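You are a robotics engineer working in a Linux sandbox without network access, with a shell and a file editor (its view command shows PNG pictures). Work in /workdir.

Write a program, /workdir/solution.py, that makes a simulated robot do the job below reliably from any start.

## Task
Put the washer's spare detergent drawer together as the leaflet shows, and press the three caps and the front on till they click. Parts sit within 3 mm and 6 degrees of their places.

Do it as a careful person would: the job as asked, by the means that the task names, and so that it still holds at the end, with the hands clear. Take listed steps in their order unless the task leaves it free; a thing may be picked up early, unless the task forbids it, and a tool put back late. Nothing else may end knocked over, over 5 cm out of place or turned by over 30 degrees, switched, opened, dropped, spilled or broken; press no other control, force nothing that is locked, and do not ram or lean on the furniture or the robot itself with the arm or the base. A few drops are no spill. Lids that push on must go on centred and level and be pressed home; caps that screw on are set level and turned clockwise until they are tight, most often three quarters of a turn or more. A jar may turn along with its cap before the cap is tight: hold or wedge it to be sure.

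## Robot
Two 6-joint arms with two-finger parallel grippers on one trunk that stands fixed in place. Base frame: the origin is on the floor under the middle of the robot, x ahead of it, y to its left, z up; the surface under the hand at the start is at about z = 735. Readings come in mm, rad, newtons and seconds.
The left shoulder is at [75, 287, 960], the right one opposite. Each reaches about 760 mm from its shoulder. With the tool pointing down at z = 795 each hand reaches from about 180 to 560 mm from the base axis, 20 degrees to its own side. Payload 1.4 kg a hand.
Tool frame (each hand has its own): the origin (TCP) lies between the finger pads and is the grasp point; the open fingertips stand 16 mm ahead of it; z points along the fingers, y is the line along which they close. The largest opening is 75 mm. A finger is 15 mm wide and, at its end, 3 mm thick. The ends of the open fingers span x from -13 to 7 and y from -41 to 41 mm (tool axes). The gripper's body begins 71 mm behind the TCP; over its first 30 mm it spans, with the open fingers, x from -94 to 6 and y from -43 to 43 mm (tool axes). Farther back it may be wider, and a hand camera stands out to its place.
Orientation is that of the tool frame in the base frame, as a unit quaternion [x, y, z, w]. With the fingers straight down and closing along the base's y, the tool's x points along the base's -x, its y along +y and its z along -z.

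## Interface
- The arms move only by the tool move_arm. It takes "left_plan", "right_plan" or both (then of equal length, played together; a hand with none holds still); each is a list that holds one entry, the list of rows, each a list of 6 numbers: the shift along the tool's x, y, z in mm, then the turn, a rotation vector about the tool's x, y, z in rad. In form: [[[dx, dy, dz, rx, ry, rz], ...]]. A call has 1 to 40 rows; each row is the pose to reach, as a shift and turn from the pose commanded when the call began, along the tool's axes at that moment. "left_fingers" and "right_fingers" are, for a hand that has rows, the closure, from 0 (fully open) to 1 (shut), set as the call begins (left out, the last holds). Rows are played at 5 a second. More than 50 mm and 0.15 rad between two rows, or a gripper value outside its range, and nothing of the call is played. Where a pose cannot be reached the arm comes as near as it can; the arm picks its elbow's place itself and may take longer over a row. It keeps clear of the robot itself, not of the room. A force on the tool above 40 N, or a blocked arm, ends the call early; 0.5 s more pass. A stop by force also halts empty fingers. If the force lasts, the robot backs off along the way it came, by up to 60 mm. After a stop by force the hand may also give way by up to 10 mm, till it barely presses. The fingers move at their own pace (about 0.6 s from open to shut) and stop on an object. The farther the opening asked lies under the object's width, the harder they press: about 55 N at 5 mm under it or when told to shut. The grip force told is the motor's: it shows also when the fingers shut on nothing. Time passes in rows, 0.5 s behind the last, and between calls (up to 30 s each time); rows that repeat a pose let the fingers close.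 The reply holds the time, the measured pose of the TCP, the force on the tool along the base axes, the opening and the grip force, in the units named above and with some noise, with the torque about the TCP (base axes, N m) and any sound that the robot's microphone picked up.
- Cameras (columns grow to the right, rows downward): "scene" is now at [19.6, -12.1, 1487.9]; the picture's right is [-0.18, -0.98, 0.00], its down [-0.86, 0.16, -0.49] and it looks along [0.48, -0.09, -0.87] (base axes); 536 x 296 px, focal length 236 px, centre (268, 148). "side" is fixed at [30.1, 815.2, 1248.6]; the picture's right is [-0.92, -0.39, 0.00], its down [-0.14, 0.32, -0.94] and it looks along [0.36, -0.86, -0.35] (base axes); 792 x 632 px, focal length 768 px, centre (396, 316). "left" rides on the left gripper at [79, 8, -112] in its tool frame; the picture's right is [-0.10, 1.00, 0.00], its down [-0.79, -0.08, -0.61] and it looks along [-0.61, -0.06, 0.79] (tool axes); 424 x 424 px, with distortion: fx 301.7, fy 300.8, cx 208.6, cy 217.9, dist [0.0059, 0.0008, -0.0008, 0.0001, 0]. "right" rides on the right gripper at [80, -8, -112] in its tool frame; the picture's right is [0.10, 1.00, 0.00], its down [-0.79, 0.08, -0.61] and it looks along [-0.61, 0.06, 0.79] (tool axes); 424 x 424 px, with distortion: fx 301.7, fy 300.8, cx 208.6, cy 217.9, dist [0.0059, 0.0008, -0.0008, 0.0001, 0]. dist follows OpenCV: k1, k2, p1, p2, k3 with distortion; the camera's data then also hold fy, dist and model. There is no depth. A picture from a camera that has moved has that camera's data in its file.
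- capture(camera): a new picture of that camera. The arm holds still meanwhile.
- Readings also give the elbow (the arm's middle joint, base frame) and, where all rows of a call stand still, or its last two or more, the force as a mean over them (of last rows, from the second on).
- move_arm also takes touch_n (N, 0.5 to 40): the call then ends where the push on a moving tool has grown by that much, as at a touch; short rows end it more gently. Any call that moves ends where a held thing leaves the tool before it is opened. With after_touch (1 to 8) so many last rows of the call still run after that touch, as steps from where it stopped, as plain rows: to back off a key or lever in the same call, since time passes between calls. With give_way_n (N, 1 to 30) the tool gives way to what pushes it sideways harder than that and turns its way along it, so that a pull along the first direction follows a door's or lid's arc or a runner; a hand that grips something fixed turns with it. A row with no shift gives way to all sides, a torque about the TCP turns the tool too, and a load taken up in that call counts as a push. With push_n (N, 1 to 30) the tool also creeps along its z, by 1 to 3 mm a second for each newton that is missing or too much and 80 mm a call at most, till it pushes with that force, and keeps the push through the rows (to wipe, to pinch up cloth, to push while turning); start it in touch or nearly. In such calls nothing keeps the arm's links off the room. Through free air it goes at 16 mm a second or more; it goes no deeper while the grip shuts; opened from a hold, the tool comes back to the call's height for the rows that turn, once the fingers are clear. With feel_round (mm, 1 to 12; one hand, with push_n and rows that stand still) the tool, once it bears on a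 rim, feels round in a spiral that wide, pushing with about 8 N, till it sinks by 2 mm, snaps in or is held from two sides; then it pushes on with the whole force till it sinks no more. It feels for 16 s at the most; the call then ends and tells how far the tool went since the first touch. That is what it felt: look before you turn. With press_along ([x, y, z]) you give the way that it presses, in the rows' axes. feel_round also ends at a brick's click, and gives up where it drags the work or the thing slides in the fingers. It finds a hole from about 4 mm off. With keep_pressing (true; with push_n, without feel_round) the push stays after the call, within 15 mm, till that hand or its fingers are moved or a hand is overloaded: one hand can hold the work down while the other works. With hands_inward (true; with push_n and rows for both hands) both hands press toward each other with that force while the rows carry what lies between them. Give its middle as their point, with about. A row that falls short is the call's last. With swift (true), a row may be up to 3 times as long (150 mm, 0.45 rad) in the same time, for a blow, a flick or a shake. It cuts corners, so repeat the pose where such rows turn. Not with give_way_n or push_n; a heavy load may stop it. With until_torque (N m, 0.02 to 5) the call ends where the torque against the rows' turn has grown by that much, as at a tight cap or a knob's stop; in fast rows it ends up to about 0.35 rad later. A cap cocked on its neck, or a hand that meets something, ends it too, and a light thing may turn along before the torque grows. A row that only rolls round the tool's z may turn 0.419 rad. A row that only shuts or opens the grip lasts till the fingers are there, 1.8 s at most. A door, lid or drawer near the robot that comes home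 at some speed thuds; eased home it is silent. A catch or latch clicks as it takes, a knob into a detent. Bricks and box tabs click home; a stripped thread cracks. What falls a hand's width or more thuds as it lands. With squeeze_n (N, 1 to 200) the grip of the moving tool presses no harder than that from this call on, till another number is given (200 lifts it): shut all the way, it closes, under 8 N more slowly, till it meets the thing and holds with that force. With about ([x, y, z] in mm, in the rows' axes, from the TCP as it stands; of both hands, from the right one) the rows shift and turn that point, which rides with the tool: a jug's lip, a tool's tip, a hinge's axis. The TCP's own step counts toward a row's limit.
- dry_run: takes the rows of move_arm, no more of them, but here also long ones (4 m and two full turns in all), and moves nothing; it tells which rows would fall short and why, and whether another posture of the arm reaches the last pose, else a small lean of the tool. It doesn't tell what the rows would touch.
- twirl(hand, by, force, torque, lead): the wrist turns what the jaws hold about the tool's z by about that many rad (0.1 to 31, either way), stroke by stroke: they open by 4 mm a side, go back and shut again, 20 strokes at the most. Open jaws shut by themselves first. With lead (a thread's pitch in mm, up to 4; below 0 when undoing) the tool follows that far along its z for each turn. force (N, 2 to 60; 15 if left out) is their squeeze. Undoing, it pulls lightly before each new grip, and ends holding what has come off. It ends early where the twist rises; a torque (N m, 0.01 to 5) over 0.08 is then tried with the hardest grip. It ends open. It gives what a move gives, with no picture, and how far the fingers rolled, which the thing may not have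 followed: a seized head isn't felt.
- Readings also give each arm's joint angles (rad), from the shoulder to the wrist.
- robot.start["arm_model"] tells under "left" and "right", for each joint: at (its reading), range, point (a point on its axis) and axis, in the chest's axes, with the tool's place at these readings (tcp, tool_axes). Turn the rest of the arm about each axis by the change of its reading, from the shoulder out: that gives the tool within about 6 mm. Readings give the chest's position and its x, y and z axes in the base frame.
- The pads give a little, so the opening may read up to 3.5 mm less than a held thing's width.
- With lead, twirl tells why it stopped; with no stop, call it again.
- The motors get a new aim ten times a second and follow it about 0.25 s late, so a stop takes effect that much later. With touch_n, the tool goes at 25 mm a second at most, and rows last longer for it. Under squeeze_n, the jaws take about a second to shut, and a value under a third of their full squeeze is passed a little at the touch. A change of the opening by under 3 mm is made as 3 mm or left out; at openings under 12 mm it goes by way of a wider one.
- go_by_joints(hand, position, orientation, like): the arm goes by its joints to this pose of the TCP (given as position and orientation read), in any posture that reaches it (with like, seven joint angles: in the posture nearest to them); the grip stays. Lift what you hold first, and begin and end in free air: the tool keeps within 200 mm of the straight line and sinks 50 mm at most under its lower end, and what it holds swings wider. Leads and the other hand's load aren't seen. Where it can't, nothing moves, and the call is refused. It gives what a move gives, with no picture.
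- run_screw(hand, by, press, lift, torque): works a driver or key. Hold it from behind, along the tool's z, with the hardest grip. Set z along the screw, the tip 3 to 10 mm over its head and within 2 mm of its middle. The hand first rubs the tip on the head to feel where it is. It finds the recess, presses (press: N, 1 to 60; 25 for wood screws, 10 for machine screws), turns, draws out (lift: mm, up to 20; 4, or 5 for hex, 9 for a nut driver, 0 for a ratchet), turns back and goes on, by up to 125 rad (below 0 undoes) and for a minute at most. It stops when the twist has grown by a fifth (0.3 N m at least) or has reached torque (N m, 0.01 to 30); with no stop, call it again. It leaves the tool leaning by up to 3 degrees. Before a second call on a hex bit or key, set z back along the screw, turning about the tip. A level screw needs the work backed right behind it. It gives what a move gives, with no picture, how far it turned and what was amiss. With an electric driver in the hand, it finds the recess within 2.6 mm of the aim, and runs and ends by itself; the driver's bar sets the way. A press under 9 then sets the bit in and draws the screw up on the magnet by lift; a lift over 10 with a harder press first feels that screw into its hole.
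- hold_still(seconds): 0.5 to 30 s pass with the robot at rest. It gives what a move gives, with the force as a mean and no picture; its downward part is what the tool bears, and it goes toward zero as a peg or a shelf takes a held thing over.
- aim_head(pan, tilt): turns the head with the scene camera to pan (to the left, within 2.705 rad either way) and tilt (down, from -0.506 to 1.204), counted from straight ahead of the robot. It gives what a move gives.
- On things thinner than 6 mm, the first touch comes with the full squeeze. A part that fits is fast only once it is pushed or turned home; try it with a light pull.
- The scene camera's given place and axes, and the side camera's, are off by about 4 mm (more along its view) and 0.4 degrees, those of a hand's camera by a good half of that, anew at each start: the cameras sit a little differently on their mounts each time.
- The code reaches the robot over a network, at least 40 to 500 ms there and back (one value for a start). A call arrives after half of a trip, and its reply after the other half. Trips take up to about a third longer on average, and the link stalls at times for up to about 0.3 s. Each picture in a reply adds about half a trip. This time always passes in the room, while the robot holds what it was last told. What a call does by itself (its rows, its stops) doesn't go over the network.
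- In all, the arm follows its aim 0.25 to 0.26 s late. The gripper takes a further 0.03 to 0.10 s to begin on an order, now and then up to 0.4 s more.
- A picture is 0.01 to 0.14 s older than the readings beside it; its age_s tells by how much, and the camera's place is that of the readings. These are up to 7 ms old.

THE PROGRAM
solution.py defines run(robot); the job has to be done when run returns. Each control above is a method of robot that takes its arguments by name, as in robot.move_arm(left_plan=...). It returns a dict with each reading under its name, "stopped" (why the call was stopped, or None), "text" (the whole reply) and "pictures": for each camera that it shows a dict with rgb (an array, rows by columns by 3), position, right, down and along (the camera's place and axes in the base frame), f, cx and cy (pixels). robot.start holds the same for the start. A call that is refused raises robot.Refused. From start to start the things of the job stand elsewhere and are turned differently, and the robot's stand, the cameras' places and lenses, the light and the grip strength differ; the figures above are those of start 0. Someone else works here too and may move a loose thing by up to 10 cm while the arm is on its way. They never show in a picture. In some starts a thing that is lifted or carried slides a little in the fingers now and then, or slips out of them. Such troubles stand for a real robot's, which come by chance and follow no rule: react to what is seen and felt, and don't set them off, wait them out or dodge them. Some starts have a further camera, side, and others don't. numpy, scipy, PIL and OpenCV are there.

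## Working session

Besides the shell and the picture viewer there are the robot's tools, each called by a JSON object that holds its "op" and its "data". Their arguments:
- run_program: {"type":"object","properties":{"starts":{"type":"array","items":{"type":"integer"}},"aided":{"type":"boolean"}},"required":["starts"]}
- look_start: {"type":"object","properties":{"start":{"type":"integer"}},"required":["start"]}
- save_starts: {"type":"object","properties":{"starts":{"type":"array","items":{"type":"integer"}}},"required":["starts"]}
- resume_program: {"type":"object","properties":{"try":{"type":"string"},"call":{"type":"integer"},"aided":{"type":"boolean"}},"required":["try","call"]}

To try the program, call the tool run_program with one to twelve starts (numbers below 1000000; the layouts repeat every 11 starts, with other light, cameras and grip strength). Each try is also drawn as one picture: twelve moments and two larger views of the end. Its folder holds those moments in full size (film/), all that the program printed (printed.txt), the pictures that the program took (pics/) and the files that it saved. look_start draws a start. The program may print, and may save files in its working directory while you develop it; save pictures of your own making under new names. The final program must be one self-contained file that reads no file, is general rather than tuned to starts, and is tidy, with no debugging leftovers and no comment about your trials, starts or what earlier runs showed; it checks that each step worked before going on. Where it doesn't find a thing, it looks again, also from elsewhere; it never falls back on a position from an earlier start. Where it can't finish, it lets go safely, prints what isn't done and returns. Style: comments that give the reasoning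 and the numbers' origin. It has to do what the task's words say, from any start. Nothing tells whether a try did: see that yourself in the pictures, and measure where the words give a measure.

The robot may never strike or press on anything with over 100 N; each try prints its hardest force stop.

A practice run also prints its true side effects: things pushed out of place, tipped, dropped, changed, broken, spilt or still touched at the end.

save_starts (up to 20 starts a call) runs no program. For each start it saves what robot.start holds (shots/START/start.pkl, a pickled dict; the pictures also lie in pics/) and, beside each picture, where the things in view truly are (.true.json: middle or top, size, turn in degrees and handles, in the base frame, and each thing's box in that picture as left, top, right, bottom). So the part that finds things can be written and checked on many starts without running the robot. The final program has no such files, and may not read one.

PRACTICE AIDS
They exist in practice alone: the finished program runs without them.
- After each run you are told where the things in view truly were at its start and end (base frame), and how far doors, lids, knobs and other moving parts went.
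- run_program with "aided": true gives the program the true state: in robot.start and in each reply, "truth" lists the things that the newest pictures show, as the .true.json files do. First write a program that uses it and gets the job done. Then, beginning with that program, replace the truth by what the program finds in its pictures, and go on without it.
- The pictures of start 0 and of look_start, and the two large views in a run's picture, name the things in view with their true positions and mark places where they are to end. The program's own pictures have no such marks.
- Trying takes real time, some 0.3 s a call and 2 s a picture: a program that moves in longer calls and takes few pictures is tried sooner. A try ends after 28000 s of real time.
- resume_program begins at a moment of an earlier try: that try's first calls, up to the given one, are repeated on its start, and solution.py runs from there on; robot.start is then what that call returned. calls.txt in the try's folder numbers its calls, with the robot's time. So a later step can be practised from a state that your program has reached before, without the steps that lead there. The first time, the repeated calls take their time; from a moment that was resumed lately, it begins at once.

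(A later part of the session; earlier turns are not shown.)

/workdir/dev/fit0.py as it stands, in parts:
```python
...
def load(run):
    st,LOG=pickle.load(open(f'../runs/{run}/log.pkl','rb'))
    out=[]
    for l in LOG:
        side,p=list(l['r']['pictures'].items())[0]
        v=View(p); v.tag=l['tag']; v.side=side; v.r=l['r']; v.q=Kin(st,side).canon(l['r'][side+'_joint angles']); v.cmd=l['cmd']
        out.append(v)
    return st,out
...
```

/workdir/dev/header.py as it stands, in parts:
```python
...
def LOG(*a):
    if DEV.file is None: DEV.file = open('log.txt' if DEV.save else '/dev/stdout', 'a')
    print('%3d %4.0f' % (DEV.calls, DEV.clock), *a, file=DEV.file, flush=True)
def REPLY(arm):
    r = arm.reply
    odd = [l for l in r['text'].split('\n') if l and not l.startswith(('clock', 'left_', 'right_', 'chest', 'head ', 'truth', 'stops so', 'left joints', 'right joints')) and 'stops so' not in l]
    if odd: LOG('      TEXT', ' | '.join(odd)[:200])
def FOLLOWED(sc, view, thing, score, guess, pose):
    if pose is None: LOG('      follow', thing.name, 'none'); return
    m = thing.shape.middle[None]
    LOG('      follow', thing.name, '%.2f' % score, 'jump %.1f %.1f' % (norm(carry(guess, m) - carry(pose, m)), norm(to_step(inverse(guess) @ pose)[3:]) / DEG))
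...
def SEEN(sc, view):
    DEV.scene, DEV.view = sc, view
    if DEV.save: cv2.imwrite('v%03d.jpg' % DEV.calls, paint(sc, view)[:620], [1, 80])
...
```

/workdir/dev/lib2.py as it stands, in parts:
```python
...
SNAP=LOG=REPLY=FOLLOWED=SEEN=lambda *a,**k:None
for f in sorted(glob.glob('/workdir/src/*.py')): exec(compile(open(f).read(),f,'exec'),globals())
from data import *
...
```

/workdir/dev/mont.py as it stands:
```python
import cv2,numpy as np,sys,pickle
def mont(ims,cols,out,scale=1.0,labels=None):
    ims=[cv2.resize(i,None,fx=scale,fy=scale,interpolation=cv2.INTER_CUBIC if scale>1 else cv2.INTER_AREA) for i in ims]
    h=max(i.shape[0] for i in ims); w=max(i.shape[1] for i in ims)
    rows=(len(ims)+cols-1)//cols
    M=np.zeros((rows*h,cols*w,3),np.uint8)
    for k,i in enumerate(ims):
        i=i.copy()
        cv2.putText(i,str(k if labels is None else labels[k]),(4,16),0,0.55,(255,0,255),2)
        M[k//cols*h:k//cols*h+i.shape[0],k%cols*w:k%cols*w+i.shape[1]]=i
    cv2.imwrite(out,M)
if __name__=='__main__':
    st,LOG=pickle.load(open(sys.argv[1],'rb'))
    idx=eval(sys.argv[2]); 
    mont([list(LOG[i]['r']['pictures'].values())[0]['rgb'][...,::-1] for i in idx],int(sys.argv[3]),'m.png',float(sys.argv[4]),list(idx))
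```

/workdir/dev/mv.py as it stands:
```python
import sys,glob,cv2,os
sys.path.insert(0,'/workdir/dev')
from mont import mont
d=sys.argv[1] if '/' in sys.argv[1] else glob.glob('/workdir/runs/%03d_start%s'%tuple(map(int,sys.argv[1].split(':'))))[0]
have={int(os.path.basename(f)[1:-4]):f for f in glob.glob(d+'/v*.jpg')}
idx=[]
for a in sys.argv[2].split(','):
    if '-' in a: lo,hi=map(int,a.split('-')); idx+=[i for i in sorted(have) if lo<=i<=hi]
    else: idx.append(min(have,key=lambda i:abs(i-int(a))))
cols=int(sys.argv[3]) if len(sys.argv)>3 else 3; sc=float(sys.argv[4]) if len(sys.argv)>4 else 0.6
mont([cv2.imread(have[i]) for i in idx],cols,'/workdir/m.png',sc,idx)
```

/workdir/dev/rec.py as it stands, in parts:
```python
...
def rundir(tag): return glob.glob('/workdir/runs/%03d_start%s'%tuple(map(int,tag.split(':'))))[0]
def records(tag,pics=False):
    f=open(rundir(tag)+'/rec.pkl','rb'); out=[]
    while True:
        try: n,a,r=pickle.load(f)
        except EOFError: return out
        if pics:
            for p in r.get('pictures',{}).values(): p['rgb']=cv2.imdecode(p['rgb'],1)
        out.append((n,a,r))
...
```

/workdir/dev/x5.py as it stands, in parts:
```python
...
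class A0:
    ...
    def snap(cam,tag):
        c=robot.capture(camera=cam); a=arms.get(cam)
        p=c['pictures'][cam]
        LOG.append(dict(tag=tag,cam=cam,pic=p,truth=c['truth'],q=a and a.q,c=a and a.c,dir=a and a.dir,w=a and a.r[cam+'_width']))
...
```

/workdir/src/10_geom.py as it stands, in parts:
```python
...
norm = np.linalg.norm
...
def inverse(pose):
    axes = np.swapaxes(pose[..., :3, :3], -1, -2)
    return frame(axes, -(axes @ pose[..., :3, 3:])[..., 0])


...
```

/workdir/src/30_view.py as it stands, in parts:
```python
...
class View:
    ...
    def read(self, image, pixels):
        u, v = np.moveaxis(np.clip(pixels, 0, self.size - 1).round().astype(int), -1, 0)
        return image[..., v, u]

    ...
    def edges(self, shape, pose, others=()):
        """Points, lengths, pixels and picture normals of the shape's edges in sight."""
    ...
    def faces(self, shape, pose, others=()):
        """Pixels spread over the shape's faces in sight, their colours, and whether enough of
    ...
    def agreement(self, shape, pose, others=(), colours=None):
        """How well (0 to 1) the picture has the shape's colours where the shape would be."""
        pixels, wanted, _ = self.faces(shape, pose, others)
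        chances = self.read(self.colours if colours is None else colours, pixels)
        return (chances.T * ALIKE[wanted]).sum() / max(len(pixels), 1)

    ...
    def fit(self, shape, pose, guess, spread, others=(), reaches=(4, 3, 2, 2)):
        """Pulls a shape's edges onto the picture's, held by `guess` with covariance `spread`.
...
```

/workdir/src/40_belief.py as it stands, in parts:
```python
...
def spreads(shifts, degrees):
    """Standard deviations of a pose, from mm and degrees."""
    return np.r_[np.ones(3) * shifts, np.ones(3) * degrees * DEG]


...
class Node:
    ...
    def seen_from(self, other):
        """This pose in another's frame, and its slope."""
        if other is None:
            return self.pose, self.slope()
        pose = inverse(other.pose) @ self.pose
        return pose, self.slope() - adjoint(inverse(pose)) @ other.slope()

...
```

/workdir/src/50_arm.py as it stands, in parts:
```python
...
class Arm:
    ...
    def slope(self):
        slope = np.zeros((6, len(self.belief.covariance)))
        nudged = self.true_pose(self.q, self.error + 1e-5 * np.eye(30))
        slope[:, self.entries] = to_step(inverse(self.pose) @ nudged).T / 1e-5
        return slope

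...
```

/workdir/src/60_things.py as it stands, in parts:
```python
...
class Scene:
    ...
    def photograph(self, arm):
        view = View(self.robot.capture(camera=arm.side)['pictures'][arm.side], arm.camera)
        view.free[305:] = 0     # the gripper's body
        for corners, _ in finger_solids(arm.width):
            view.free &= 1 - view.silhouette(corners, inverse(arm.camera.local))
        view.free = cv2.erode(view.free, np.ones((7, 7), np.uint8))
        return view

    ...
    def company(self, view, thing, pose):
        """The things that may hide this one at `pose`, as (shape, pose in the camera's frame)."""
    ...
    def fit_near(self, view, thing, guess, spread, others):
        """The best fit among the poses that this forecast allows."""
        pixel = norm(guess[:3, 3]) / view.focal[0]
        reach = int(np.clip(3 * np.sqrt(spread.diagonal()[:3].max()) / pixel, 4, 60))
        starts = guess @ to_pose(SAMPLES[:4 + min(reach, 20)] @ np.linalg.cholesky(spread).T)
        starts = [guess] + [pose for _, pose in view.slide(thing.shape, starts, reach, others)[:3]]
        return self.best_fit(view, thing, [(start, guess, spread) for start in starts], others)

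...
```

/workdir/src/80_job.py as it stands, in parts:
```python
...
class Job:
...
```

```bash
cd /workdir; cat src/80_job*
```

```text
# ----------------------------------------------------------------- the job

SQUEEZE = 35        # N; keeps a part straight when its edge meets a rim, and spares thin plastic
STRONGEST = 38      # N; push fits need up to 25, the joints' friction takes the rest
SLIGHT = spreads((0.5, 0.05, 0.5), (0.1, 1, 0.1))       # how a held part creeps between two looks


class Job:
    def __init__(self, robot):
        self.scene = Scene(robot)
        self.arms = self.scene.arms
        self.origin = None      # where the held part was taken from

    # Moving about

    def park(self, arm):
        if np.abs(arm.q - arm.parking).max() > 5 * DEG:
            arm.move(route(self.scene, arm, arm.parking, arm.width))

    def travel(self, arm, goal, width=None):
        """Only one arm at a time is over the table, so the two can't meet."""
        for other in self.arms:
            if other is not arm:
                self.park(other)
        arm.move(route(self.scene, arm, goal, max(width or 0, arm.width)), width)

    def approach(self, arm, tool, within=1.5):
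        """A straight move, repeated once for what friction left of it."""
        arm.line(tool)
        if norm(arm.pose[:3, 3] - tool[:3, 3]) > within:
            arm.line(tool)
        LOG('   approach', (to_step(inverse(tool) @ arm.pose) / spreads(1, 1)).round(1))  # DEV

    def lower(self, arm, tool, spare=0):
        """Goes straight down to `tool` and up to `spare` mm beyond, till something bears the hand.

        The arm gives about 0.6 N for each mm that it falls short, so 4 mm are a light touch.
        """
        for depth in np.arange(0, spare + 1, 4):
            goal = shift(z=-depth) @ tool
            arm.line(goal, 8)
            LOG('   lower', depth, round(arm.pose[2, 3] - goal[2, 3], 1))  # DEV
            if arm.pose[2, 3] - goal[2, 3] > 3.5:
                break

    # Looking

    def look(self, arm, *things):
        """Takes a picture and finds these things in it; `sharp` then tells which were found."""
        scene, view = self.scene, self.scene.photograph(arm)
        SNAP(scene, arm, things)  # DEV
        for thing in dict.fromkeys(things):
            if thing is arm.held:
                thing.loosen(SLIGHT)
            # The head camera can't tell how a small thing lies, so that is searched for anew.
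            sure = thing.known and (thing.sharp or thing.parent or thing is scene.shell)
            seen = sure and scene.follow(view, thing)
            if seen is not None and not seen and thing.parent is None:
                seen = self.search(view, thing)
            thing.sharp = bool(seen)
        SEEN(scene, view)  # DEV
        return things[-1].sharp

    def search(self, view, part):
        """Seeks a part up to 13 cm from where it was; one lost over its seat may have fallen in."""
        if not part.known and part.host and part.host.done and norm(part.offset()[:2]) < 30:
            lost = part.pose
            part.put(part.host, part.seat @ shift(z=part.entry / 2), spreads((1.5, 1.5, part.entry / 2), 4))
            part.known = self.scene.follow(view, part, 0.5)
            if part.known:
                return True
            part.put(None, lost, spreads(30, 30))
        return self.scene.hunt(view, part, part.ways, 0.35, 130)

    def inspect(self, *things, arms=None, distance=110, tries=3):
        """Looks at things from above, and again from other sides if the last one doesn't show."""
        tried = []
        for _ in range(tries):
            ways = [(cost + norm(q - arm.q) / 2 + 10 * sum(norm(q - old) < 1 for old in tried), arm, q)
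                    for cost, arm, q in vantages(self.scene, things[-1].centre, distance + things[-1].shape.half[2])
                    if arm in (arms or self.arms)]
            if not ways:
                break
            _, arm, q = min(ways, key=lambda way: way[0])
            tried.append(q)
            self.travel(arm, q, FULL_WIDTH)
            if self.look(arm, *things):
                return True
        return False

    def review(self):
        """Checks with the head camera that nothing has been moved, and finds what has."""
        scene = self.scene
        for arm in self.arms:
            self.park(arm)
        view = scene.overview()
        for part in scene.parts:
            if part.parent is None and not (part.known and scene.follow(view, part, 0.2) is not False):
                part.sharp = False
                part.known = scene.hunt(view, part, part.ways[:2], 0.25) or part.known
        scene.map_obstacles(view)
        SEEN(scene, view)  # DEV

    def find(self, part):
        """Makes sure where a part is: from near its last place, then over the whole table."""
        near = [self.scene.shell] * bool(norm(part.centre[:2] - self.scene.site) < 200)
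        if self.inspect(*near, part):
            return
        part.attach(None)
        part.known = False
        self.review()
        if not self.inspect(*near, part):
            raise Trouble(f'the {part.name} is not to be seen')

    def begin(self):
        scene = self.scene
        for arm in self.arms:
            arm.move([HIGH + (arm.q[0], 0, 0, 0, 0, 0)], FULL_WIDTH)
            scene.calibrate(arm)
            arm.move([arm.parking])
        view = scene.overview()
        scene.survey(view)
        SEEN(scene, view)  # DEV
        for arm in self.arms:
            self.inspect(scene.shell, arms=[arm], distance=150)

    # Picking and placing

    def pick(self, part, aim):
        """Takes a part with the grip that `aim()` plans for it, and lifts it."""
        if not part.sharp:
            hop = aim()
            if not (np.isfinite(hop.cost) and self.inspect(part, arms=[hop.arm], tries=1)):
                self.find(part)
        for attempt in range(6):
            hop = aim()
            if not np.isfinite(hop.cost):
                raise Blocked(part)
            arm, grip = hop.arm, hop.grip
            hover = part.pose @ hop.symmetry @ grip.tool @ shift(z=-HOVER)
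            LOG('  hop', part.name, arm.side, round(hop.cost, 1), grip.width, 'lean', round(np.arccos(-hover[2, 2]) / DEG), 'last', hop.last, hop.end[:3, 3].round())  # DEV
            if attempt and norm(to_step(inverse(hover) @ arm.pose) / spreads(20, 12)) < 1:
                arm.move([arm.solve(hover @ shift(z=HOVER - 26))], grip.opening, 15)
                before = part.centre
                if self.look(arm, part) and norm(part.centre - before) < 6:
                    break
            else:
                self.travel(arm, arm.solve(hover), grip.opening)
                self.look(arm, part)
            if not part.sharp:
                self.find(part)
        else:
            raise Trouble(f'the {part.name} doesn\'t keep still')
        part.attach(part.parent, hop.symmetry)
        self.origin = part.pose
        self.approach(arm, part.pose @ grip.tool)
        arm.relax(0, squeeze_n=SQUEEZE)
        LOG('   gripped', arm.width, grip.width)  # DEV
        arm.held_width = grip.width
        if not arm.holding or arm.width > grip.width + 2:
            part.failures[hop.number] += 1
            part.sharp = False
            self.withdraw(arm, grip.opening)
            raise Trouble(f'the {part.name} isn\'t rightly between the fingers')
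        # The fingers centre the part and square it up; it keeps its place between them.
        part.attach(arm)
        offset = to_step(part.local @ grip.tool) * (1, 0, 1, 0, 1, 0)
        part.put(arm, to_pose(offset) @ inverse(grip.tool), spreads((1.2, 0.3, 1.2), (1, 2, 1)))
        arm.held = part
        arm.line(shift(z=HOVER) @ arm.pose)
        if not self.look(arm, part):
            part.failures[hop.number] += 1
            raise Trouble(f'the {part.name} doesn\'t lie in the fingers as it should')
        return hop

    def withdraw(self, arm, width):
        arm.relax(min(width, FULL_WIDTH))
        arm.line(arm.pose @ shift(z=-HOVER))

    def release(self, arm, width, parent=None):
        part, arm.held = arm.held, None
        part.attach(parent)
        self.withdraw(arm, width)

    def set_down(self, arm, pose):
        part = arm.held
        self.travel(arm, arm.solve(shift(z=HOVER) @ pose @ inverse(part.local)))
        self.look(arm, part)
        arm.line(shift(z=10) @ pose @ inverse(part.local))
        self.look(arm, part)
        self.lower(arm, shift(z=-2) @ pose @ inverse(part.local), 16)
        LOG('   set down', (to_step(inverse(pose) @ part.pose) / spreads(1, 1)).round(1))  # DEV
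        self.release(arm, arm.width + 20)
        part.put(None, self.scene.settled(part, part.pose), spreads((3, 3, 0.4), (0.3, 0.3, 3)))
        self.look(arm, part)

    def convey(self, part, aim):
        """Hop by hop till the last one, which is returned with the part in the hand."""
        for _ in range(6):
            hop = self.pick(part, aim)
            if hop.last:
                return hop
            self.set_down(hop.arm, hop.end)
        raise Trouble(f'the {part.name} won\'t come nearer')

    def set_aside(self, part):
        scene = self.scene
        rests = [max(part.rests[:part.steady], key=lambda rest: rest[2] @ part.pose[2, :3])]
        hop = self.convey(part, lambda: plan(scene, part, spare_places(scene, part, rests)))
        self.set_down(hop.arm, hop.end)

    def make_way(self, part):
        """Moves the nearest loose part that keeps the fingers from this one."""
        scene = self.scene
        loose = [p for p in scene.parts if p.parent is None and p.known and not p.done and p is not part]
        for other in sorted(loose, key=lambda p: norm(p.centre - part.centre)):
            if np.isfinite(grip_costs(scene, part, part.pose[None], (part, other))[0]).any():
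                return self.set_aside(other)

    def bring_shell(self):
        scene = self.scene
        sites, prices, crowds = shell_sites(scene)
        scene.site = sites[0][:2, 3]
        for part in crowds[0]:
            self.set_aside(part)
        free = [set(crowd) <= set(crowds[0]) for crowd in crowds]
        hop = self.convey(scene.shell, lambda: plan(scene, scene.shell, sites[free], prices[free] - prices[0]))
        self.set_down(hop.arm, hop.end)
        scene.site = scene.shell.pose[:2, 3]
        scene.shell.done = scene.shell.sharp

    # Fitting

    def seat_plan(self, part):
        return plan(self.scene, part, (part.host.pose @ part.seat)[None], host=part.host)

    def seat_tool(self, part, x, z):
        """The tool's pose that holds a part this far outward from its seat and above it."""
        return part.host.pose @ part.seat @ shift(x, 0, z) @ inverse(part.local)

    def watch(self, arm):
        """Looks at the held part and at its seat, if need be again from 8 cm higher."""
        part = arm.held
        for _ in range(2):
            if self.look(arm, self.scene.shell, part.host, part) and part.host.sharp:
                return
            arm.line(shift(z=80) @ arm.pose)
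        raise Trouble(f'the {part.name} or its seat is not to be seen')

    def thread(self, arm, x, entry, play):
        """Lowers the held part past a rim that it meets at height `entry`; tries till it goes in."""
        part = arm.held
        for _ in range(14):
            if norm(self.seat_tool(part, x, entry)[:3, 3] - arm.pose[:3, 3]) > 35:
                self.travel(arm, arm.solve(self.seat_tool(part, x, entry + 22)))
                self.watch(arm)
            arm.settle(self.seat_tool(part, x, entry + 3), part.local[:3, 3], 0.8 * play)
            self.watch(arm)
            offset = part.offset() - (x, 0, entry, 0, 0, 0)
            LOG('   offset', offset.round(2))  # DEV
            if np.abs(offset[:2]).max() < play and offset[2] < 8:
                arm.descend(offset[2] + 9)
                LOG('   went', (part.offset() - (x, 0, entry, 0, 0, 0)).round(2))  # DEV
                if part.offset()[2] < entry - 4.5:
                    return
                part.loosen(2 * SLIGHT)
        raise Trouble(f'the {part.name} won\'t go in')

    def hang_front(self, arm):
        """The plate goes down 19.5 mm beside the end wall before the tongue meets it. Leaning the
        plate on the wall (5 mm of command give about 1 N) then lines up the slot."""
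        front = arm.held
        self.thread(arm, 2.5, front.entry + 19.5, 1.3)
        for _ in range(5):
            arm.line(self.seat_tool(front, 0.5, front.entry + 7), 8)
            arm.line(self.seat_tool(front, -4, front.entry + 4), 4)
            self.watch(arm)
            LOG('   leaning', front.offset().round(2))  # DEV
            arm.line(self.seat_tool(front, -5, front.entry - 10), 3)
            LOG('   went', front.offset().round(2))  # DEV
            if front.offset()[2] < front.entry - 4.5:
                return
        raise Trouble('the front won\'t go over the wall')

    def fit_in(self, hop):
        """Puts the held part into its seat, which leaves it under 1 mm of play a side."""
        scene, arm, part = self.scene, hop.arm, hop.arm.held
        seat = part.host.pose @ part.seat
        part.attach(arm, min(part.symmetries, key=lambda turned: norm(hop.end @ turned - seat)))
        arm.snapped = False
        if part is scene.front:
            self.hang_front(arm)
        else:
            self.thread(arm, 0, part.entry, 0.75)
        # The fingers on an insert end 2 mm lower than the shell's rim will be.
        self.lower(arm, self.seat_tool(part, 0, 4 if part in scene.inserts else -1))
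        LOG('   lowered', part.offset().round(2))  # DEV
        self.release(arm, arm.width + 12, part.host)
        self.check_seat(arm, part)

    def check_seat(self, arm, part):
        """Looks how a part sits after it has been let go or pressed, which may shift the shell."""
        part.snaps &= not arm.snapped
        part.loosen(spreads((0.7, 0.7, 2), 1.5))
        self.scene.shell.loosen(spreads((1.5, 1.5, 0), (0, 0, 0.7)))
        if not self.look(arm, self.scene.shell, part.host, part):
            self.find(part)
        LOG('   rests', part.offset().round(2), part.snaps)  # DEV

    def press_home(self, part):
        """Presses on a part's crown with the shut fingertips."""
        def crown():
            return carry(part.pose, part.crown[None])[0]

        ways = vantages(self.scene, crown(), FINGER[0, 0] + 25, 0, (0,))
        if not ways:
            raise Trouble(f'the {part.name} can\'t be reached from above')
        # The tips are 12 mm wide along the tool's x; that goes across a divider's thin edge.
        _, arm, q = min(ways, key=lambda way: way[0] + norm(way[2] - way[1].q) + 10 * (
            part in self.scene.dividers) * abs(way[1].forward(way[2])[:3, 0] @ part.pose[:3, 1]))
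        self.travel(arm, q, 0)
        for _ in range(2):
            if not self.look(arm, self.scene.shell, part.host, part):
                raise Trouble(f'the {part.name} is not to be seen')
            touch = frame(arm.true_pose(q)[:3, :3], crown() + Z * FINGER[0, 0])
            arm.settle(shift(z=4) @ touch, Z * FINGER[0, 0], 1.2)
        arm.descend(arm.pose[2, 3] - touch[2, 3] + 3)
        way = part.offset()[2]
        arm.snapped = False
        try:
            arm.press(touch, np.inf if part.snaps else way - 1.5, STRONGEST)
        except Trouble as trouble:      # a hard landing halts the arm; the look tells what came of it
            print(trouble)
        part.local = part.local @ shift(z=np.clip(arm.pose[2, 3] - touch[2, 3], -max(way, 0), 0))
        arm.line(shift(z=HOVER) @ arm.pose)
        self.check_seat(arm, part)

    def home(self, part):
        """The task allows 3 mm and 6 degrees; a seated part is seen well within 2 mm of height."""
        offset = part.offset()
        return part.entered and not part.snaps and offset[2] < 2 and norm(offset[3:5]) < 6

    def install(self, part):
        LOG('PART', part.name)  # DEV
        if not part.entered:
            self.fit_in(self.convey(part, lambda: self.seat_plan(part)))
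        for _ in range(2):
            if part.entered and not self.home(part):
                self.press_home(part)
        part.done = self.home(part)
        if not part.done:
            raise Trouble(f'the {part.name} isn\'t home')

    # Putting things right

    def recover(self):
        """Frees the hands: a part that is still held goes back to where it came from."""
        for arm in self.arms:
            part = arm.held
            if part and arm.holding:
                try:
                    arm.line(shift(z=HOVER) @ arm.pose)
                    self.set_down(arm, self.origin)
                except Trouble as trouble:
                    print(trouble)
            if arm.held:
                self.release(arm, arm.width + 12)
                part.known = part.sharp = False
                self.find(part)

    def work(self):
        scene = self.scene
        self.begin()
        for step in [scene.shell], scene.dividers, scene.inserts, scene.caps, [scene.front]:
            setbacks = dict.fromkeys(step, 0)
            while left := [part for part in step if not part.done and setbacks[part] < 5]:
                part = left[0]
                try:
                    self.recover()
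                    self.review()
                    if part is scene.shell:
                        self.bring_shell()
                    else:
                        part = min(left, key=lambda p: (setbacks[p], not p.entered, self.seat_plan(p).cost))
                        self.install(part)
                except Blocked as blocked:
                    LOG('BLOCKED', blocked)  # DEV
                    try:
                        self.make_way(blocked.part)
                    except Trouble as trouble:
                        print(trouble)
                except Trouble as trouble:
                    print(trouble)
                    LOG('TROUBLE', trouble)  # DEV
                setbacks[part] += 1
            if not all(part.done for part in step):
                break
        try:
            self.recover()
        except Trouble as trouble:
            print(trouble)
        for arm in self.arms:
            self.park(arm)
        missing = [part.name for part in scene.parts if not part.done]
        print('Not done: ' + ', '.join(missing) if missing else 'The drawer is put together.')


def run(robot):
    Job(robot).work()
```

```bash
cd /workdir; ls runs | tail -12; grep -h "TEXT" runs/011_*/log.txt | cut -c10-220 | sed 's/[0-9.]\+/N/g' | sort | uniq -c | sort -rn | head -20; sed -n 1,140p runs/011_start0/log.txt | cut -c1-170
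```

```text
010_start8
011_start0
011_start1
011_start10
011_start2
011_start3
011_start4
011_start5
011_start6
011_start7
011_start8
011_start9
     20       TEXT right hand out of reach, approached as far as the arm can: row N (row N: joint N at its end (N is at the shoulder); short by N mm and N rad)
      4       TEXT heard: thud
      3       TEXT stopped in row N (right hand): the held thing left the tool; the commanded pose is now the measured one
      1       TEXT stopped in row N (right hand): the force on the tool passed its limit at N N (the readings are from after the stop); the commanded pose is now the measured one
  8   19       hunt board 0.53 True (False,)
  8   19       follow board 0.54 jump 2.3 0.1
  8   19       hunt shell 0.66 True (False,)
  8   19       follow shell 0.72 jump 0.1 0.0
  8   19       hunt green insert 0.71 True (False,)
  8   19       follow green insert 0.70 jump 2.3 4.7
  8   19       hunt yellow insert 0.82 True (False,)
  8   19       follow yellow insert 0.82 jump 2.3 0.6
  8   19       hunt blue insert 0.84 True (False,)
  8   19       follow blue insert 0.83 jump 2.6 12.0
  8   19       hunt front 0.61 True (False,)
  8   19       follow front 0.63 jump 0.7 0.8
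  8   19       hunt green cap 0.79 True (False,)
  8   19       follow green cap 0.80 jump 0.8 1.2
  8   19       hunt yellow cap 0.36 True (False,)
  8   19       follow yellow cap 0.36 jump 0.4 0.3
  8   19       hunt blue cap 0.6 True (False,)
  8   19       follow blue cap 0.60 jump 0.4 1.3
 10   30       follow shell 0.86 jump 5.7 2.0
 13   42       follow shell 0.80 jump 8.5 1.9
 16   50       follow shell 0.72 jump 0.2 0.0
 16   50       follow green insert 0.71 jump 1.7 0.3
 16   50       follow yellow insert 0.82 jump 1.2 0.2
 16   50       follow blue insert 0.85 jump 0.4 1.0
 16   50       follow front 0.64 jump 0.8 0.1
 16   50       follow green cap 0.81 jump 0.6 0.4
 16   50       follow yellow cap 0.36 jump 0.4 0.2
 16   50       follow blue cap 0.60 jump 0.4 0.4
 16   50   hop shell right 3.5 3 lean 0 last True [280. -20. 735.]
 18   59       follow shell 0.13 jump 10.1 0.7
 18   59       hunt shell 0.48 True (False,)
 18   59       follow shell 0.77 jump 2.7 1.0
 18   59   hop shell right 2.0 3 lean 0 last True [280. -20. 735.]
 20   65       follow shell 0.73 jump 1.9 0.3
 20   65   hop shell right 1.4 3 lean 0 last True [280. -20. 735.]
 22   69       follow shell 0.70 jump 1.2 0.2
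 24   74    approach [ 0.8 -2.7  3.   0.6 -0.1 -0.1]
 25   76    gripped 2.9 3
 27   78       follow shell 0.68 jump 0.7 0.2
 29   87       follow shell 0.63 jump 0.1 0.0
 31   90       follow shell 0.64 jump 0.0 0.0
 32   94    lower 0 3.4
 33   96    lower 4 7.4
 33   96    set down [ 0.6  0.3  1.4 -0.  -0.2 -0.1]
 36  100       follow shell 0.68 jump 2.0 0.4
 39  110       follow shell 0.72 jump 3.0 0.2
 39  110       follow green insert 0.73 jump 1.8 0.2
 39  110       follow yellow insert 0.81 jump 1.2 0.1
 39  110       follow blue insert 0.86 jump 0.1 0.3
 39  110       follow front 0.62 jump 0.5 0.1
 39  110       follow green cap 0.80 jump 0.5 0.3
 39  110       follow yellow cap 0.35 jump 0.3 0.2
 39  110       follow blue cap 0.59 jump 0.5 0.3
 39  110 PART first divider
 41  116       follow first divider 0.61 jump 3.6 2.5
 41  116   hop first divider right 1.6 2.7 lean 1 last True [319. -70. 738.]
 43  121       follow first divider 0.32 jump 1.8 0.6
 45  125       follow first divider 0.25 jump 2.5 0.8
 47  128       follow first divider 0.31 jump 6.0 1.3
 49  134       follow first divider 0.36 jump 3.0 1.2
 49  134   hop first divider right 1.3 2.7 lean 1 last True [319. -70. 738.]
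 51  137       follow first divider 0.27 jump 1.7 0.8
 53  141       follow first divider 0.45 jump 1.0 0.3
 53  141   hop first divider right 1.6 2.7 lean 1 last True [319. -70. 738.]
 55  145       follow first divider 0.15 jump 0.8 0.6
 57  149       follow first divider 0.32 jump 1.8 0.1
 59  153       follow first divider 0.30 jump 2.0 0.8
 61  158       follow first divider 0.36 jump 1.0 0.4
 61  158   hop first divider right 1.3 2.7 lean 1 last True [319. -70. 738.]
 63  161       follow first divider 0.23 jump 1.7 0.6
 65  165       follow first divider 0.37 jump 1.4 0.2
 65  165   hop first divider right 1.6 2.7 lean 1 last True [319. -70. 738.]
 67  170       follow first divider 0.25 jump 1.4 0.4
 69  174       follow first divider 0.29 jump 0.7 0.1
 71  177       follow first divider 0.33 jump 2.5 0.6
 73  182       follow first divider 0.31 jump 0.9 0.3
 76  189       follow shell 0.73 jump 0.7 0.1
 76  189       follow green insert 0.73 jump 1.4 0.1
 76  189       follow yellow insert 0.82 jump 0.8 0.1
 76  189       follow blue insert 0.86 jump 0.1 0.2
 76  189       follow front 0.63 jump 0.4 0.1
 76  189       follow green cap 0.80 jump 0.4 0.2
 76  189       follow yellow cap 0.36 jump 0.3 0.1
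 76  189       follow blue cap 0.60 jump 0.4 0.2
 76  189       hunt first divider 0.41 True (True,)
 76  189       follow first divider 0.59 jump 0.9 4.2
 76  189 TROUBLE the first divider is not to be seen
 78  192       follow shell 0.73 jump 0.6 0.1
 78  192       follow green insert 0.74 jump 1.2 0.1
 78  192       follow yellow insert 0.81 jump 0.7 0.0
 78  192       follow blue insert 0.86 jump 0.0 0.1
 78  192       follow front 0.62 jump 0.3 0.1
 78  192       follow green cap 0.81 jump 0.4 0.1
 78  192       follow yellow cap 0.35 jump 0.3 0.1
 78  192       follow blue cap 0.61 jump 0.4 0.2
 78  192       follow first divider 0.58 jump 0.2 0.5
 78  192 PART second divider
 80  198       follow second divider 0.71 jump 0.8 1.0
 80  198   hop second divider right 1.6 2.7 lean 0 last True [305.  13. 738.]
 82  203       follow second divider 0.18 jump 1.2 0.5
 84  208       follow second divider 0.35 jump 1.8 0.3
 84  208   hop second divider right 1.6 2.7 lean 0 last True [305.  13. 738.]
 86  213       follow second divider 0.32 jump 2.4 0.3
 88  218       follow second divider 0.36 jump 0.9 0.3
 88  218   hop second divider right 1.6 2.7 lean 1 last True [305.  13. 738.]
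 90  223       follow second divider 0.26 jump 1.3 0.2
 92  227       follow second divider 0.38 jump 0.2 0.1
 92  227   hop second divider right 1.6 2.7 lean 1 last True [305.  13. 738.]
 94  232       follow second divider 0.15 jump 1.9 0.1
 96  237       follow second divider 0.35 jump 1.2 0.1
 98  241       follow second divider 0.55 jump 1.1 0.1
 98  241   hop second divider right 1.4 2.7 lean 0 last True [305.  13. 738.]
100  244       follow second divider 0.13 jump 1.9 0.3
102  249       follow second divider 0.33 jump 2.0 0.2
104  253       follow second divider 0.45 jump 1.0 0.1
104  253   hop second divider right 1.4 2.7 lean 0 last True [305.  13. 738.]
106  256       follow second divider 0.18 jump 1.6 0.3
108  261       follow second divider 0.36 jump 2.2 0.5
108  261 TROUBLE the second divider doesn't keep still
111  269       follow shell 0.73 jump 0.6 0.0
111  269       follow green insert 0.72 jump 1.1 0.0
111  269       follow yellow insert 0.81 jump 0.5 0.1
111  269       follow blue insert 0.86 jump 0.1 0.1
111  269       follow front 0.61 jump 0.3 0.0
111  269       follow green cap 0.81 jump 0.4 0.1
111  269       follow yellow cap 0.35 jump 0.3 0.0
111  269       follow blue cap 0.61 jump 0.4 0.2
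111  269       follow first divider 0.58 jump 0.1 0.3
111  269 PART second divider
111  269   hop second divider right 1.6 2.7 lean 0 last True [305.  13. 738.]
113  276       follow second divider 0.22 jump 2.2 0.7
115  280       follow second divider 0.48 jump 0.8 0.1
115  280   hop second divider right 1.6 2.7 lean 0 last True [305.  13. 738.]
117  285       follow second divider 0.19 jump 1.0 0.6
119  290       follow second divider 0.39 jump 0.8 0.1
119  290   hop second divider right 1.6 2.7 lean 0 last True [305.  13. 738.]
121  294       follow second divider 0.28 jump 0.5 0.6
123  299       follow second divider 0.32 jump 1.0 0.1
125  303       follow second divider 0.38 jump 0.8 0.2
125  303   hop second divider right 1.5 2.7 lean 0 last True [305.  13. 738.]
```

```bash
cd /workdir; python3 dev/mv.py 11:0 41,43,45,47,53,55 3 0.6; grep -h "TEXT" runs/011_*/log.txt | cut -c10-220 | head -30
```

```text
      TEXT stopped in row 7 (right hand): the held thing left the tool; the commanded pose is now the measured one
      TEXT stopped in row 6 (right hand): the held thing left the tool; the commanded pose is now the measured one
      TEXT stopped in row 8 (right hand): the force on the tool passed its limit at 40 N (the readings are from after the stop); the commanded pose is now the measured one
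      TEXT right hand out of reach, approached as far as the arm can: row 18 (row 18: joint 6 at its end (1 is at the shoulder); short by 15.0 mm and 0.14 rad)
      TEXT heard: thud
      TEXT right hand out of reach, approached as far as the arm can: row 2 (row 2: joint 4 at its end (1 is at the shoulder); short by 7.0 mm and 0.035 rad)
      TEXT right hand out of reach, approached as far as the arm can: row 3 (row 3: joint 4 at its end (1 is at the shoulder); short by 9.0 mm and 0.0 rad)
      TEXT right hand out of reach, approached as far as the arm can: row 2 (row 2: joint 4 at its end (1 is at the shoulder); short by 9.0 mm and 0.0 rad)
      TEXT right hand out of reach, approached as far as the arm can: row 2 (row 2: joint 4 at its end (1 is at the shoulder); short by 6.0 mm and 0.017 rad)
      TEXT right hand out of reach, approached as far as the arm can: row 3 (row 3: joint 4 at its end (1 is at the shoulder); short by 11.0 mm and 0.0 rad)
      TEXT right hand out of reach, approached as far as the arm can: row 2 (row 2: joint 4 at its end (1 is at the shoulder); short by 7.0 mm and 0.0 rad)
      TEXT stopped in row 8 (right hand): the held thing left the tool; the commanded pose is now the measured one
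      TEXT right hand out of reach, approached as far as the arm can: row 7 (row 7: joint 4 at its end (1 is at the shoulder); short by 4.0 mm and 0.0 rad)
      TEXT right hand out of reach, approached as far as the arm can: row 3 (row 3: joint 4 at its end (1 is at the shoulder); short by 6.0 mm and 0.017 rad)
      TEXT right hand out of reach, approached as far as the arm can: row 3 (row 3: joint 4 at its end (1 is at the shoulder); short by 12.0 mm and 0.0 rad)
      TEXT right hand out of reach, approached as far as the arm can: row 4 (row 4: joint 4 at its end (1 is at the shoulder); short by 4.0 mm and 0.035 rad)
      TEXT right hand out of reach, approached as far as the arm can: row 4 (row 4: joint 4 at its end (1 is at the shoulder); short by 9.0 mm and 0.0 rad)
      TEXT right hand out of reach, approached as far as the arm can: row 4 (row 4: joint 4 at its end (1 is at the shoulder); short by 11.0 mm and 0.0 rad)
      TEXT right hand out of reach, approached as far as the arm can: row 3 (row 3: joint 4 at its end (1 is at the shoulder); short by 8.0 mm and 0.0 rad)
      TEXT heard: thud
      TEXT right hand out of reach, approached as far as the arm can: row 2 (row 2: joint 4 at its end (1 is at the shoulder); short by 9.0 mm and 0.0 rad)
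      TEXT right hand out of reach, approached as far as the arm can: row 9 (row 9: joint 4 at its end (1 is at the shoulder); short by 5.0 mm and 0.0 rad)
      TEXT right hand out of reach, approached as far as the arm can: row 2 (row 2: joint 4 at its end (1 is at the shoulder); short by 7.0 mm and 0.0 rad)
      TEXT heard: thud
      TEXT right hand out of reach, approached as far as the arm can: row 2 (row 2: joint 4 at its end (1 is at the shoulder); short by 7.0 mm and 0.0 rad)
      TEXT right hand out of reach, approached as far as the arm can: row 2 (row 2: joint 4 at its end (1 is at the shoulder); short by 10.0 mm and 0.0 rad)
      TEXT heard: thud
      TEXT right hand out of reach, approached as far as the arm can: row 2 (row 2: joint 4 at its end (1 is at the shoulder); short by 10.0 mm and 0.0 rad)
```

View /workdir/m.png

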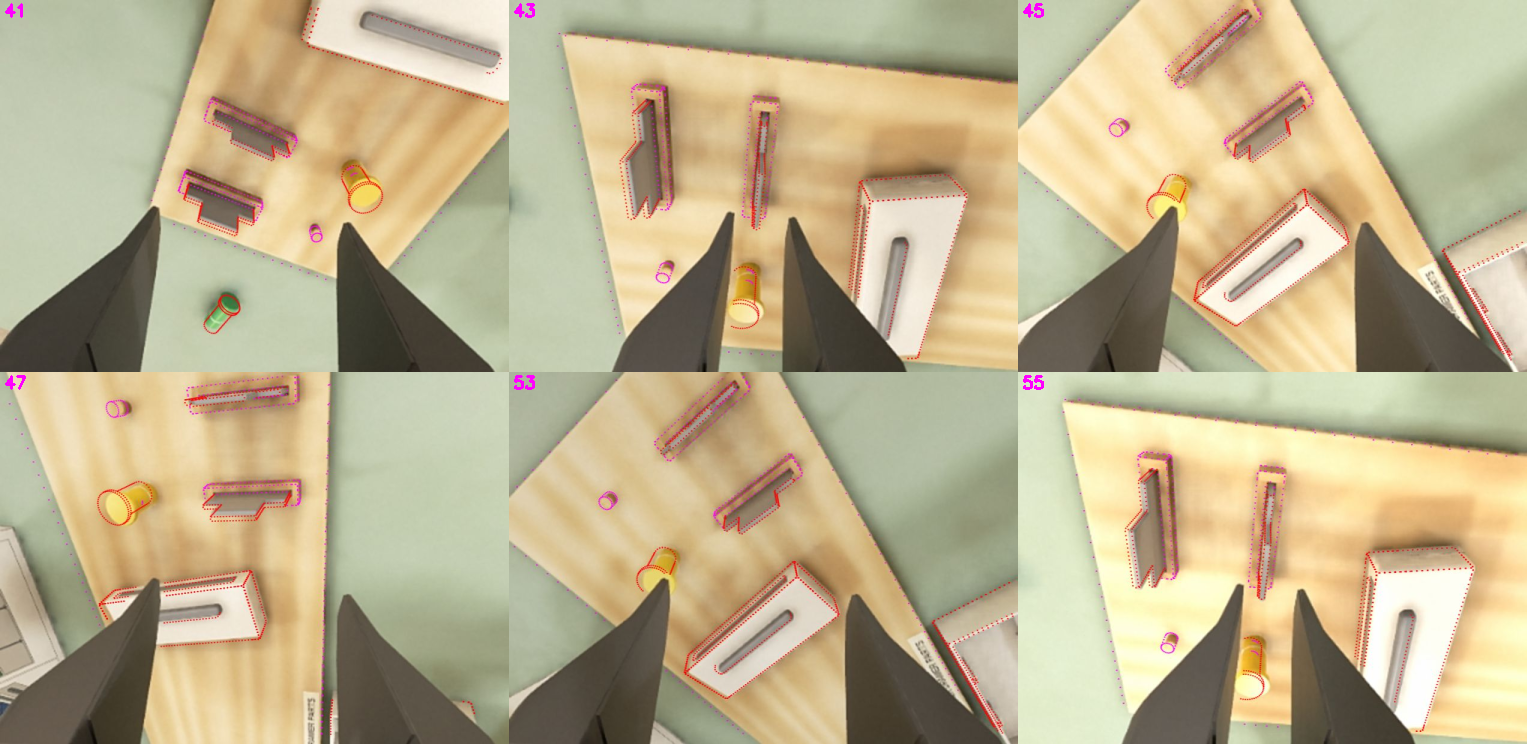

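```bash
cd /workdir; cat > dev/lib3.py <<'EOF'
# replay of looks from snap.pkl
import glob,sys,pickle,time,copy
sys.path.insert(0,'/workdir/dev')
SNAP=LOG=REPLY=FOLLOWED=SEEN=lambda *a,**k:None
for f in sorted(glob.glob('/workdir/src/*.py')): exec(compile(open(f).read(),f,'exec'),globals())
from rec import records,rundir
from mont import mont
np.set_printoptions(suppress=True,linewidth=200,precision=2)
class Replay:
    class Refused(Exception): pass
    def __init__(s,tag):
        s.tag=tag; s.R=records(tag); s.start=s.decode(0); s.snaps={}
        f=open(rundir(tag)+'/snap.pkl','rb')
        while True:
            try: x=pickle.load(f)
            except EOFError: break
            s.snaps[x[0]]=x
        s.job=Job(s); s.scene=s.job.scene
        s.R=[r for r in s.R if 'refused' not in r[2]]
    def decode(s,i):
        r=dict(s.R[i][2]); r['pictures']={k:{**p,'rgb':cv2.imdecode(p['rgb'],1)} for k,p in r.get('pictures',{}).items()}; return r
    def capture(s,camera): return s.decode(s.i)
    def aim_head(s,**k): pass
    def at(s,i):
        calls,side,things,st,cov,top,room,site=s.snaps[i]; sc=s.scene; M=sc.belief.members
        for m,d in zip(M,st):
            for k,v in copy.deepcopy(d).items():
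                if k in('parent','held'): v=None if v is None else M[v]
                if k=='failures' and len(v)!=len(m.grips): continue
                setattr(m,k,v)
        sc.belief.covariance=cov.copy(); sc.top=top.astype(np.float32); sc.room=room.astype(np.float32); sc.site=site; s.i=i
        s.truth=s.R[i][2].get('truth',[])
        return sc.arms[side=='right'],[M[t] for t in things]
def truth_of(t,tr):
    w={'first':'divider','second':'divider'}.get(t.name.split()[0]); c=[x for x in tr if (w in x['name'] if w else all(k in x['name'] for k in t.name.split()))]
    return min(c,key=lambda x:norm(x['centre']-t.centre)) if c else None
def paint(sc,view,k=2):
    im=cv2.resize(view.image.clip(0,255).astype(np.uint8)[...,::-1],None,fx=k,fy=k,interpolation=cv2.INTER_CUBIC)
    for t in sc.things:
        if not t.known: continue
        P,l,px,n=view.edges(t.shape,inverse(view.camera.pose)@t.pose,sc.company(view,t,t.pose))
        for p in px: cv2.circle(im,tuple(np.round(((p+0.5)*k-0.5)*16).astype(int)),9,(0,0,255) if t.colour!=WOOD else (255,0,255),-1,cv2.LINE_AA,4)
    return im
EOF
cat dev/mont.py
cat > dev/t4.py <<'EOF'
from lib3 import *
for st in range(11):
    rp=Replay('11:%d'%st); sc=rp.scene; out=[]
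    for i in list(rp.snaps)[:40]:
        arm,things=rp.at(i); t=things[-1]
        if t not in sc.dividers or not t.known: continue
        view=sc.photograph(arm); guess,slope=t.seen_from(view.camera); others=sc.company(view,t,t.pose)
        spread=slope@sc.belief.covariance@slope.T+np.diag(spreads(.1,.05)**2)
        score,pose,info=sc.fit_near(view,t,guess,spread,others)
        if pose is None: continue
        _,share,_=view.fit(t.shape,pose,guess,spread,others,(2,))
        px,w,_=view.faces(t.shape,pose,others); ch=view.read(view.colours,px).mean(1) if len(px) else 0
        out.append('%d%s %.2f=%.2f*%.2f'%(i,'H' if arm.held else ('S' if t.parent in sc.stands else ''),score,share,view.agreement(t.shape,pose,others)))
    print(st,' | '.join(out[:16]))
EOF
cd dev; export OMP_NUM_THREADS=1; time python3 t4.py
```

```text
import cv2,numpy as np,sys,pickle
def mont(ims,cols,out,scale=1.0,labels=None):
    ims=[cv2.resize(i,None,fx=scale,fy=scale,interpolation=cv2.INTER_CUBIC if scale>1 else cv2.INTER_AREA) for i in ims]
    h=max(i.shape[0] for i in ims); w=max(i.shape[1] for i in ims)
    rows=(len(ims)+cols-1)//cols
    M=np.zeros((rows*h,cols*w,3),np.uint8)
    for k,i in enumerate(ims):
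        i=i.copy()
        cv2.putText(i,str(k if labels is None else labels[k]),(4,16),0,0.55,(255,0,255),2)
        M[k//cols*h:k//cols*h+i.shape[0],k%cols*w:k%cols*w+i.shape[1]]=i
    cv2.imwrite(out,M)
if __name__=='__main__':
    st,LOG=pickle.load(open(sys.argv[1],'rb'))
    idx=eval(sys.argv[2]); 
    mont([list(LOG[i]['r']['pictures'].values())[0]['rgb'][...,::-1] for i in idx],int(sys.argv[3]),'m.png',float(sys.argv[4]),list(idx))
0 41S 0.61=0.85*0.74 | 43S 0.31=0.82*0.39 | 45S 0.25=0.77*0.34 | 47S 0.31=0.78*0.42 | 49S 0.36=0.80*0.45 | 51S 0.26=0.82*0.34 | 53S 0.45=0.79*0.57 | 55S 0.15=0.86*0.19 | 57S 0.32=0.84*0.38 | 59S 0.30=0.74*0.43 | 61S 0.36=0.79*0.45 | 63S 0.23=0.83*0.29 | 65S 0.37=0.82*0.45 | 67S 0.25=0.83*0.31 | 69S 0.29=0.80*0.36 | 71S 0.33=0.79*0.43
1 38S 0.38=0.79*0.51 | 40S 0.22=0.80*0.28 | 42S 0.49=0.80*0.62 | 44S 0.31=0.81*0.39 | 46S 0.35=0.79*0.45 | 48S 0.34=0.75*0.46 | 50S 0.36=0.78*0.46 | 52S 0.42=0.78*0.54 | 54S 0.45=0.76*0.58 | 59H 0.42=0.80*0.55 | 61H 0.68=0.89*0.77 | 65H 0.72=0.87*0.82 | 69H 0.70=0.89*0.79 | 72H 0.73=0.89*0.81 | 77H 0.71=0.90*0.79 | 82H 0.58=0.75*0.77
2 38S 0.27=0.72*0.39 | 40S 0.25=0.72*0.36 | 42S 0.46=0.80*0.58 | 44S 0.40=0.78*0.52 | 46S 0.46=0.80*0.59 | 51H 0.34=0.91*0.38 | 54H 0.38=0.87*0.45 | 56H 0.46=0.86*0.54 | 60 0.00=0.11*0.04 | 65S 0.33=0.83*0.40 | 67S 0.43=0.82*0.52 | 69S 0.31=0.78*0.40 | 71S 0.35=0.80*0.45 | 73S 0.36=0.78*0.45 | 76S 0.15=0.47*0.33 | 78S 0.24=0.59*0.45
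3 38S 0.43=0.56*0.75 | 40S 0.55=0.80*0.72 | 42S 0.61=0.82*0.74 | 47H 0.60=0.93*0.65 | 49H 0.58=0.88*0.66 | 53H 0.75=0.90*0.84 | 57H 0.70=0.91*0.77 | 62H 0.73=0.89*0.82 | 64H 0.68=0.89*0.75 | 69H 0.62=0.89*0.69 | 73H 0.65=0.85*0.77 | 77H 0.69=0.86*0.80 | 82H 0.72=0.90*0.80 | 84H 0.67=0.88*0.76 | 88H 0.68=0.90*0.75 | 91H 0.71=0.88*0.81
4 41S 0.50=0.70*0.72 | 43S 0.58=0.69*0.84 | 45S 0.54=0.73*0.74 | 50H 0.64=0.86*0.74 | 52H 0.26=0.60*0.43 | 56H 0.50=0.79*0.64 | 60H 0.65=0.81*0.80 | 64H 0.58=0.77*0.75 | 68H 0.53=0.74*0.72 | 80S 0.48=0.74*0.60 | 82S 0.54=0.69*0.79 | 84S 0.55=0.69*0.81 | 89H 0.43=0.86*0.50 | 91H 0.34=0.75*0.45 | 95H 0.51=0.75*0.68 | 100H 0.41=0.77*0.54
5 39S 0.56=0.84*0.67 | 41S 0.45=0.70*0.65 | 43S 0.47=0.66*0.73 | 48H 0.68=0.85*0.84 | 50H 0.71=0.80*0.90 | 54H 0.74=0.82*0.90 | 59 0.39=0.47*0.91 | 64S 0.50=0.78*0.64 | 66S 0.54=0.71*0.76 | 68S 0.56=0.77*0.73 | 73H 0.61=0.89*0.69 | 75H 0.58=0.81*0.72 | 79H 0.57=0.69*0.84 | 83H 0.52=0.69*0.77 | 87H 0.66=0.80*0.82 | 91H 0.66=0.75*0.88
6 38S 0.59=0.68*0.90 | 40S 0.58=0.67*0.87 | 42S 0.56=0.68*0.86 | 46H 0.73=0.87*0.84 | 48H 0.55=0.83*0.66 | 52H 0.51=0.90*0.57 | 56H 0.61=0.89*0.69 | 60H 0.60=0.86*0.70 | 65H 0.59=0.88*0.67 | 70H 0.71=0.90*0.79 | 74H 0.52=0.86*0.60 | 76H 0.51=0.87*0.59 | 79H 0.56=0.89*0.63 | 84H 0.76=0.89*0.85 | 88H 0.62=0.88*0.71 | 92H 0.73=0.89*0.82
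7 38S 0.66=0.81*0.88 | 40S 0.64=0.81*0.79 | 42S 0.68=0.78*0.87 | 46H 0.71=0.87*0.84 | 48H 0.56=0.86*0.65 | 52H 0.65=0.87*0.75 | 57H 0.67=0.85*0.79 | 61H 0.63=0.82*0.77 | 65H 0.58=0.71*0.79 | 67H 0.53=0.74*0.72 | 71H 0.51=0.73*0.70 | 75H 0.64=0.75*0.86 | 77H 0.59=0.75*0.79 | 89S 0.67=0.78*0.86 | 91S 0.67=0.78*0.86 | 93S 0.63=0.73*0.87
8 38S 0.68=0.85*0.82 | 40S 0.48=0.71*0.68 | 42S 0.55=0.67*0.83 | 47H 0.70=0.93*0.75 | 49H 0.32=0.76*0.43 | 53H 0.30=0.88*0.34 | 55H 0.39=0.78*0.50 | 57H 0.22=0.86*0.26 | 59H 0.27=0.73*0.37 | 70S 0.55=0.66*0.83 | 72S 0.44=0.79*0.56 | 74S 0.54=0.72*0.75 | 79H 0.57=0.84*0.70 | 81H 0.28=0.83*0.34 | 83H 0.39=0.77*0.51 | 87H 0.42=0.85*0.50
9 38S 0.61=0.79*0.79 | 40S 0.49=0.84*0.58 | 42S 0.66=0.80*0.83 | 47H 0.78=0.94*0.83 | 49H 0.37=0.86*0.44 | 53H 0.49=0.95*0.52 | 57H 0.45=0.92*0.49 | 61H 0.33=0.82*0.41 | 65H 0.24=0.76*0.32 | 67H 0.13=0.73*0.19 | 78S 0.51=0.81*0.63 | 80S 0.45=0.89*0.51 | 82S 0.64=0.81*0.79 | 86H 0.66=0.90*0.74 | 88H 0.53=0.90*0.60 | 92H 0.59=0.90*0.65
10 39S 0.78=0.83*0.94 | 41S 0.70=0.81*0.86 | 43S 0.65=0.76*0.87 | 48H 0.76=0.93*0.82 | 50H 0.50=0.87*0.57 | 69S 0.69=0.75*0.91 | 71S 0.73=0.85*0.89 | 73S 0.66=0.76*0.87 | 78H 0.67=0.89*0.75 | 80H 0.49=0.87*0.56 | 83H 0.50=0.85*0.59 | 85H 0.50=0.85*0.58 | 90 0.57=0.84*0.68 | 92 0.59=0.66*0.92 | 94 0.51=0.62*0.91 | 104 0.59=0.65*0.89
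real	0m45.288s
user	0m43.659s
sys	0m1.420s
```

```bash
cd /workdir/dev; cat > t5.py <<'EOF'
from lib3 import *
ims=[];lab=[]
for tag,idx in (('11:0',(43,55)),('11:2',(51,)),('11:8',(49,57)),('11:9',(67,)),('11:4',(52,)),('11:1',(40,))):
    rp=Replay(tag); sc=rp.scene
    for i in idx:
        arm,things=rp.at(i); t=things[-1]
        view=sc.photograph(arm); guess,slope=t.seen_from(view.camera); others=sc.company(view,t,t.pose)
        spread=slope@sc.belief.covariance@slope.T+np.diag(spreads(.1,.05)**2)
        score,pose,info=sc.fit_near(view,t,guess,spread,others)
        px,w,_=view.faces(t.shape,pose,others); ch=view.read(view.colours,px).mean(1)
        rgb=view.read(np.moveaxis(view.image,-1,0),px)
        logs=np.log(rgb.T+20)@np.float32([[1, 0, 0], [-1, -1, 1], [0, 1, 0]])
        print(tag,i,len(px),ch,np.median(rgb,1),np.median(logs,0))
        c=px.mean(0).astype(int); c=np.clip(c,70,350)
        ims.append(view.image[c[1]-70:c[1]+70,c[0]-70:c[0]+70,::-1].clip(0,255).astype(np.uint8)); lab.append(tag+' %d'%i)
mont(ims,4,'/workdir/m.png',2.5,lab)
EOF
export OMP_NUM_THREADS=1; python3 t5.py
```

```text
11:0 43 197 [0.   0.08 0.49 0.39 0.   0.02 0.  ] [153.7  140.06 122.48] [ 0.08 -0.1   5.08]
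11:0 55 179 [0.   0.08 0.73 0.19 0.   0.   0.  ] [181.02 167.32 148.43] [ 0.08 -0.1   5.23]
11:2 51 111 [0.01 0.07 0.54 0.38 0.   0.   0.  ] [154.66 139.93 121.55] [ 0.05 -0.12  5.07]
11:8 49 97 [0.   0.   0.55 0.43 0.   0.   0.  ] [151.02 143.31 131.12] [ 0.06 -0.1   5.1 ]
11:8 57 97 [0.   0.01 0.72 0.26 0.   0.   0.  ] [174.21 162.25 146.88] [ 0.06 -0.09  5.21]
11:9 67 87 [0.05 0.01 0.75 0.19 0.   0.   0.  ] [178.42 168.46 151.21] [ 0.06 -0.1   5.24]
11:4 52 77 [0.   0.   0.55 0.43 0.   0.   0.  ] [140.89 136.02 127.91] [ 0.04 -0.08  5.05]
11:1 40 197 [0.   0.07 0.65 0.28 0.   0.   0.  ] [164.83 153.84 134.73] [ 0.04 -0.11  5.16]
```

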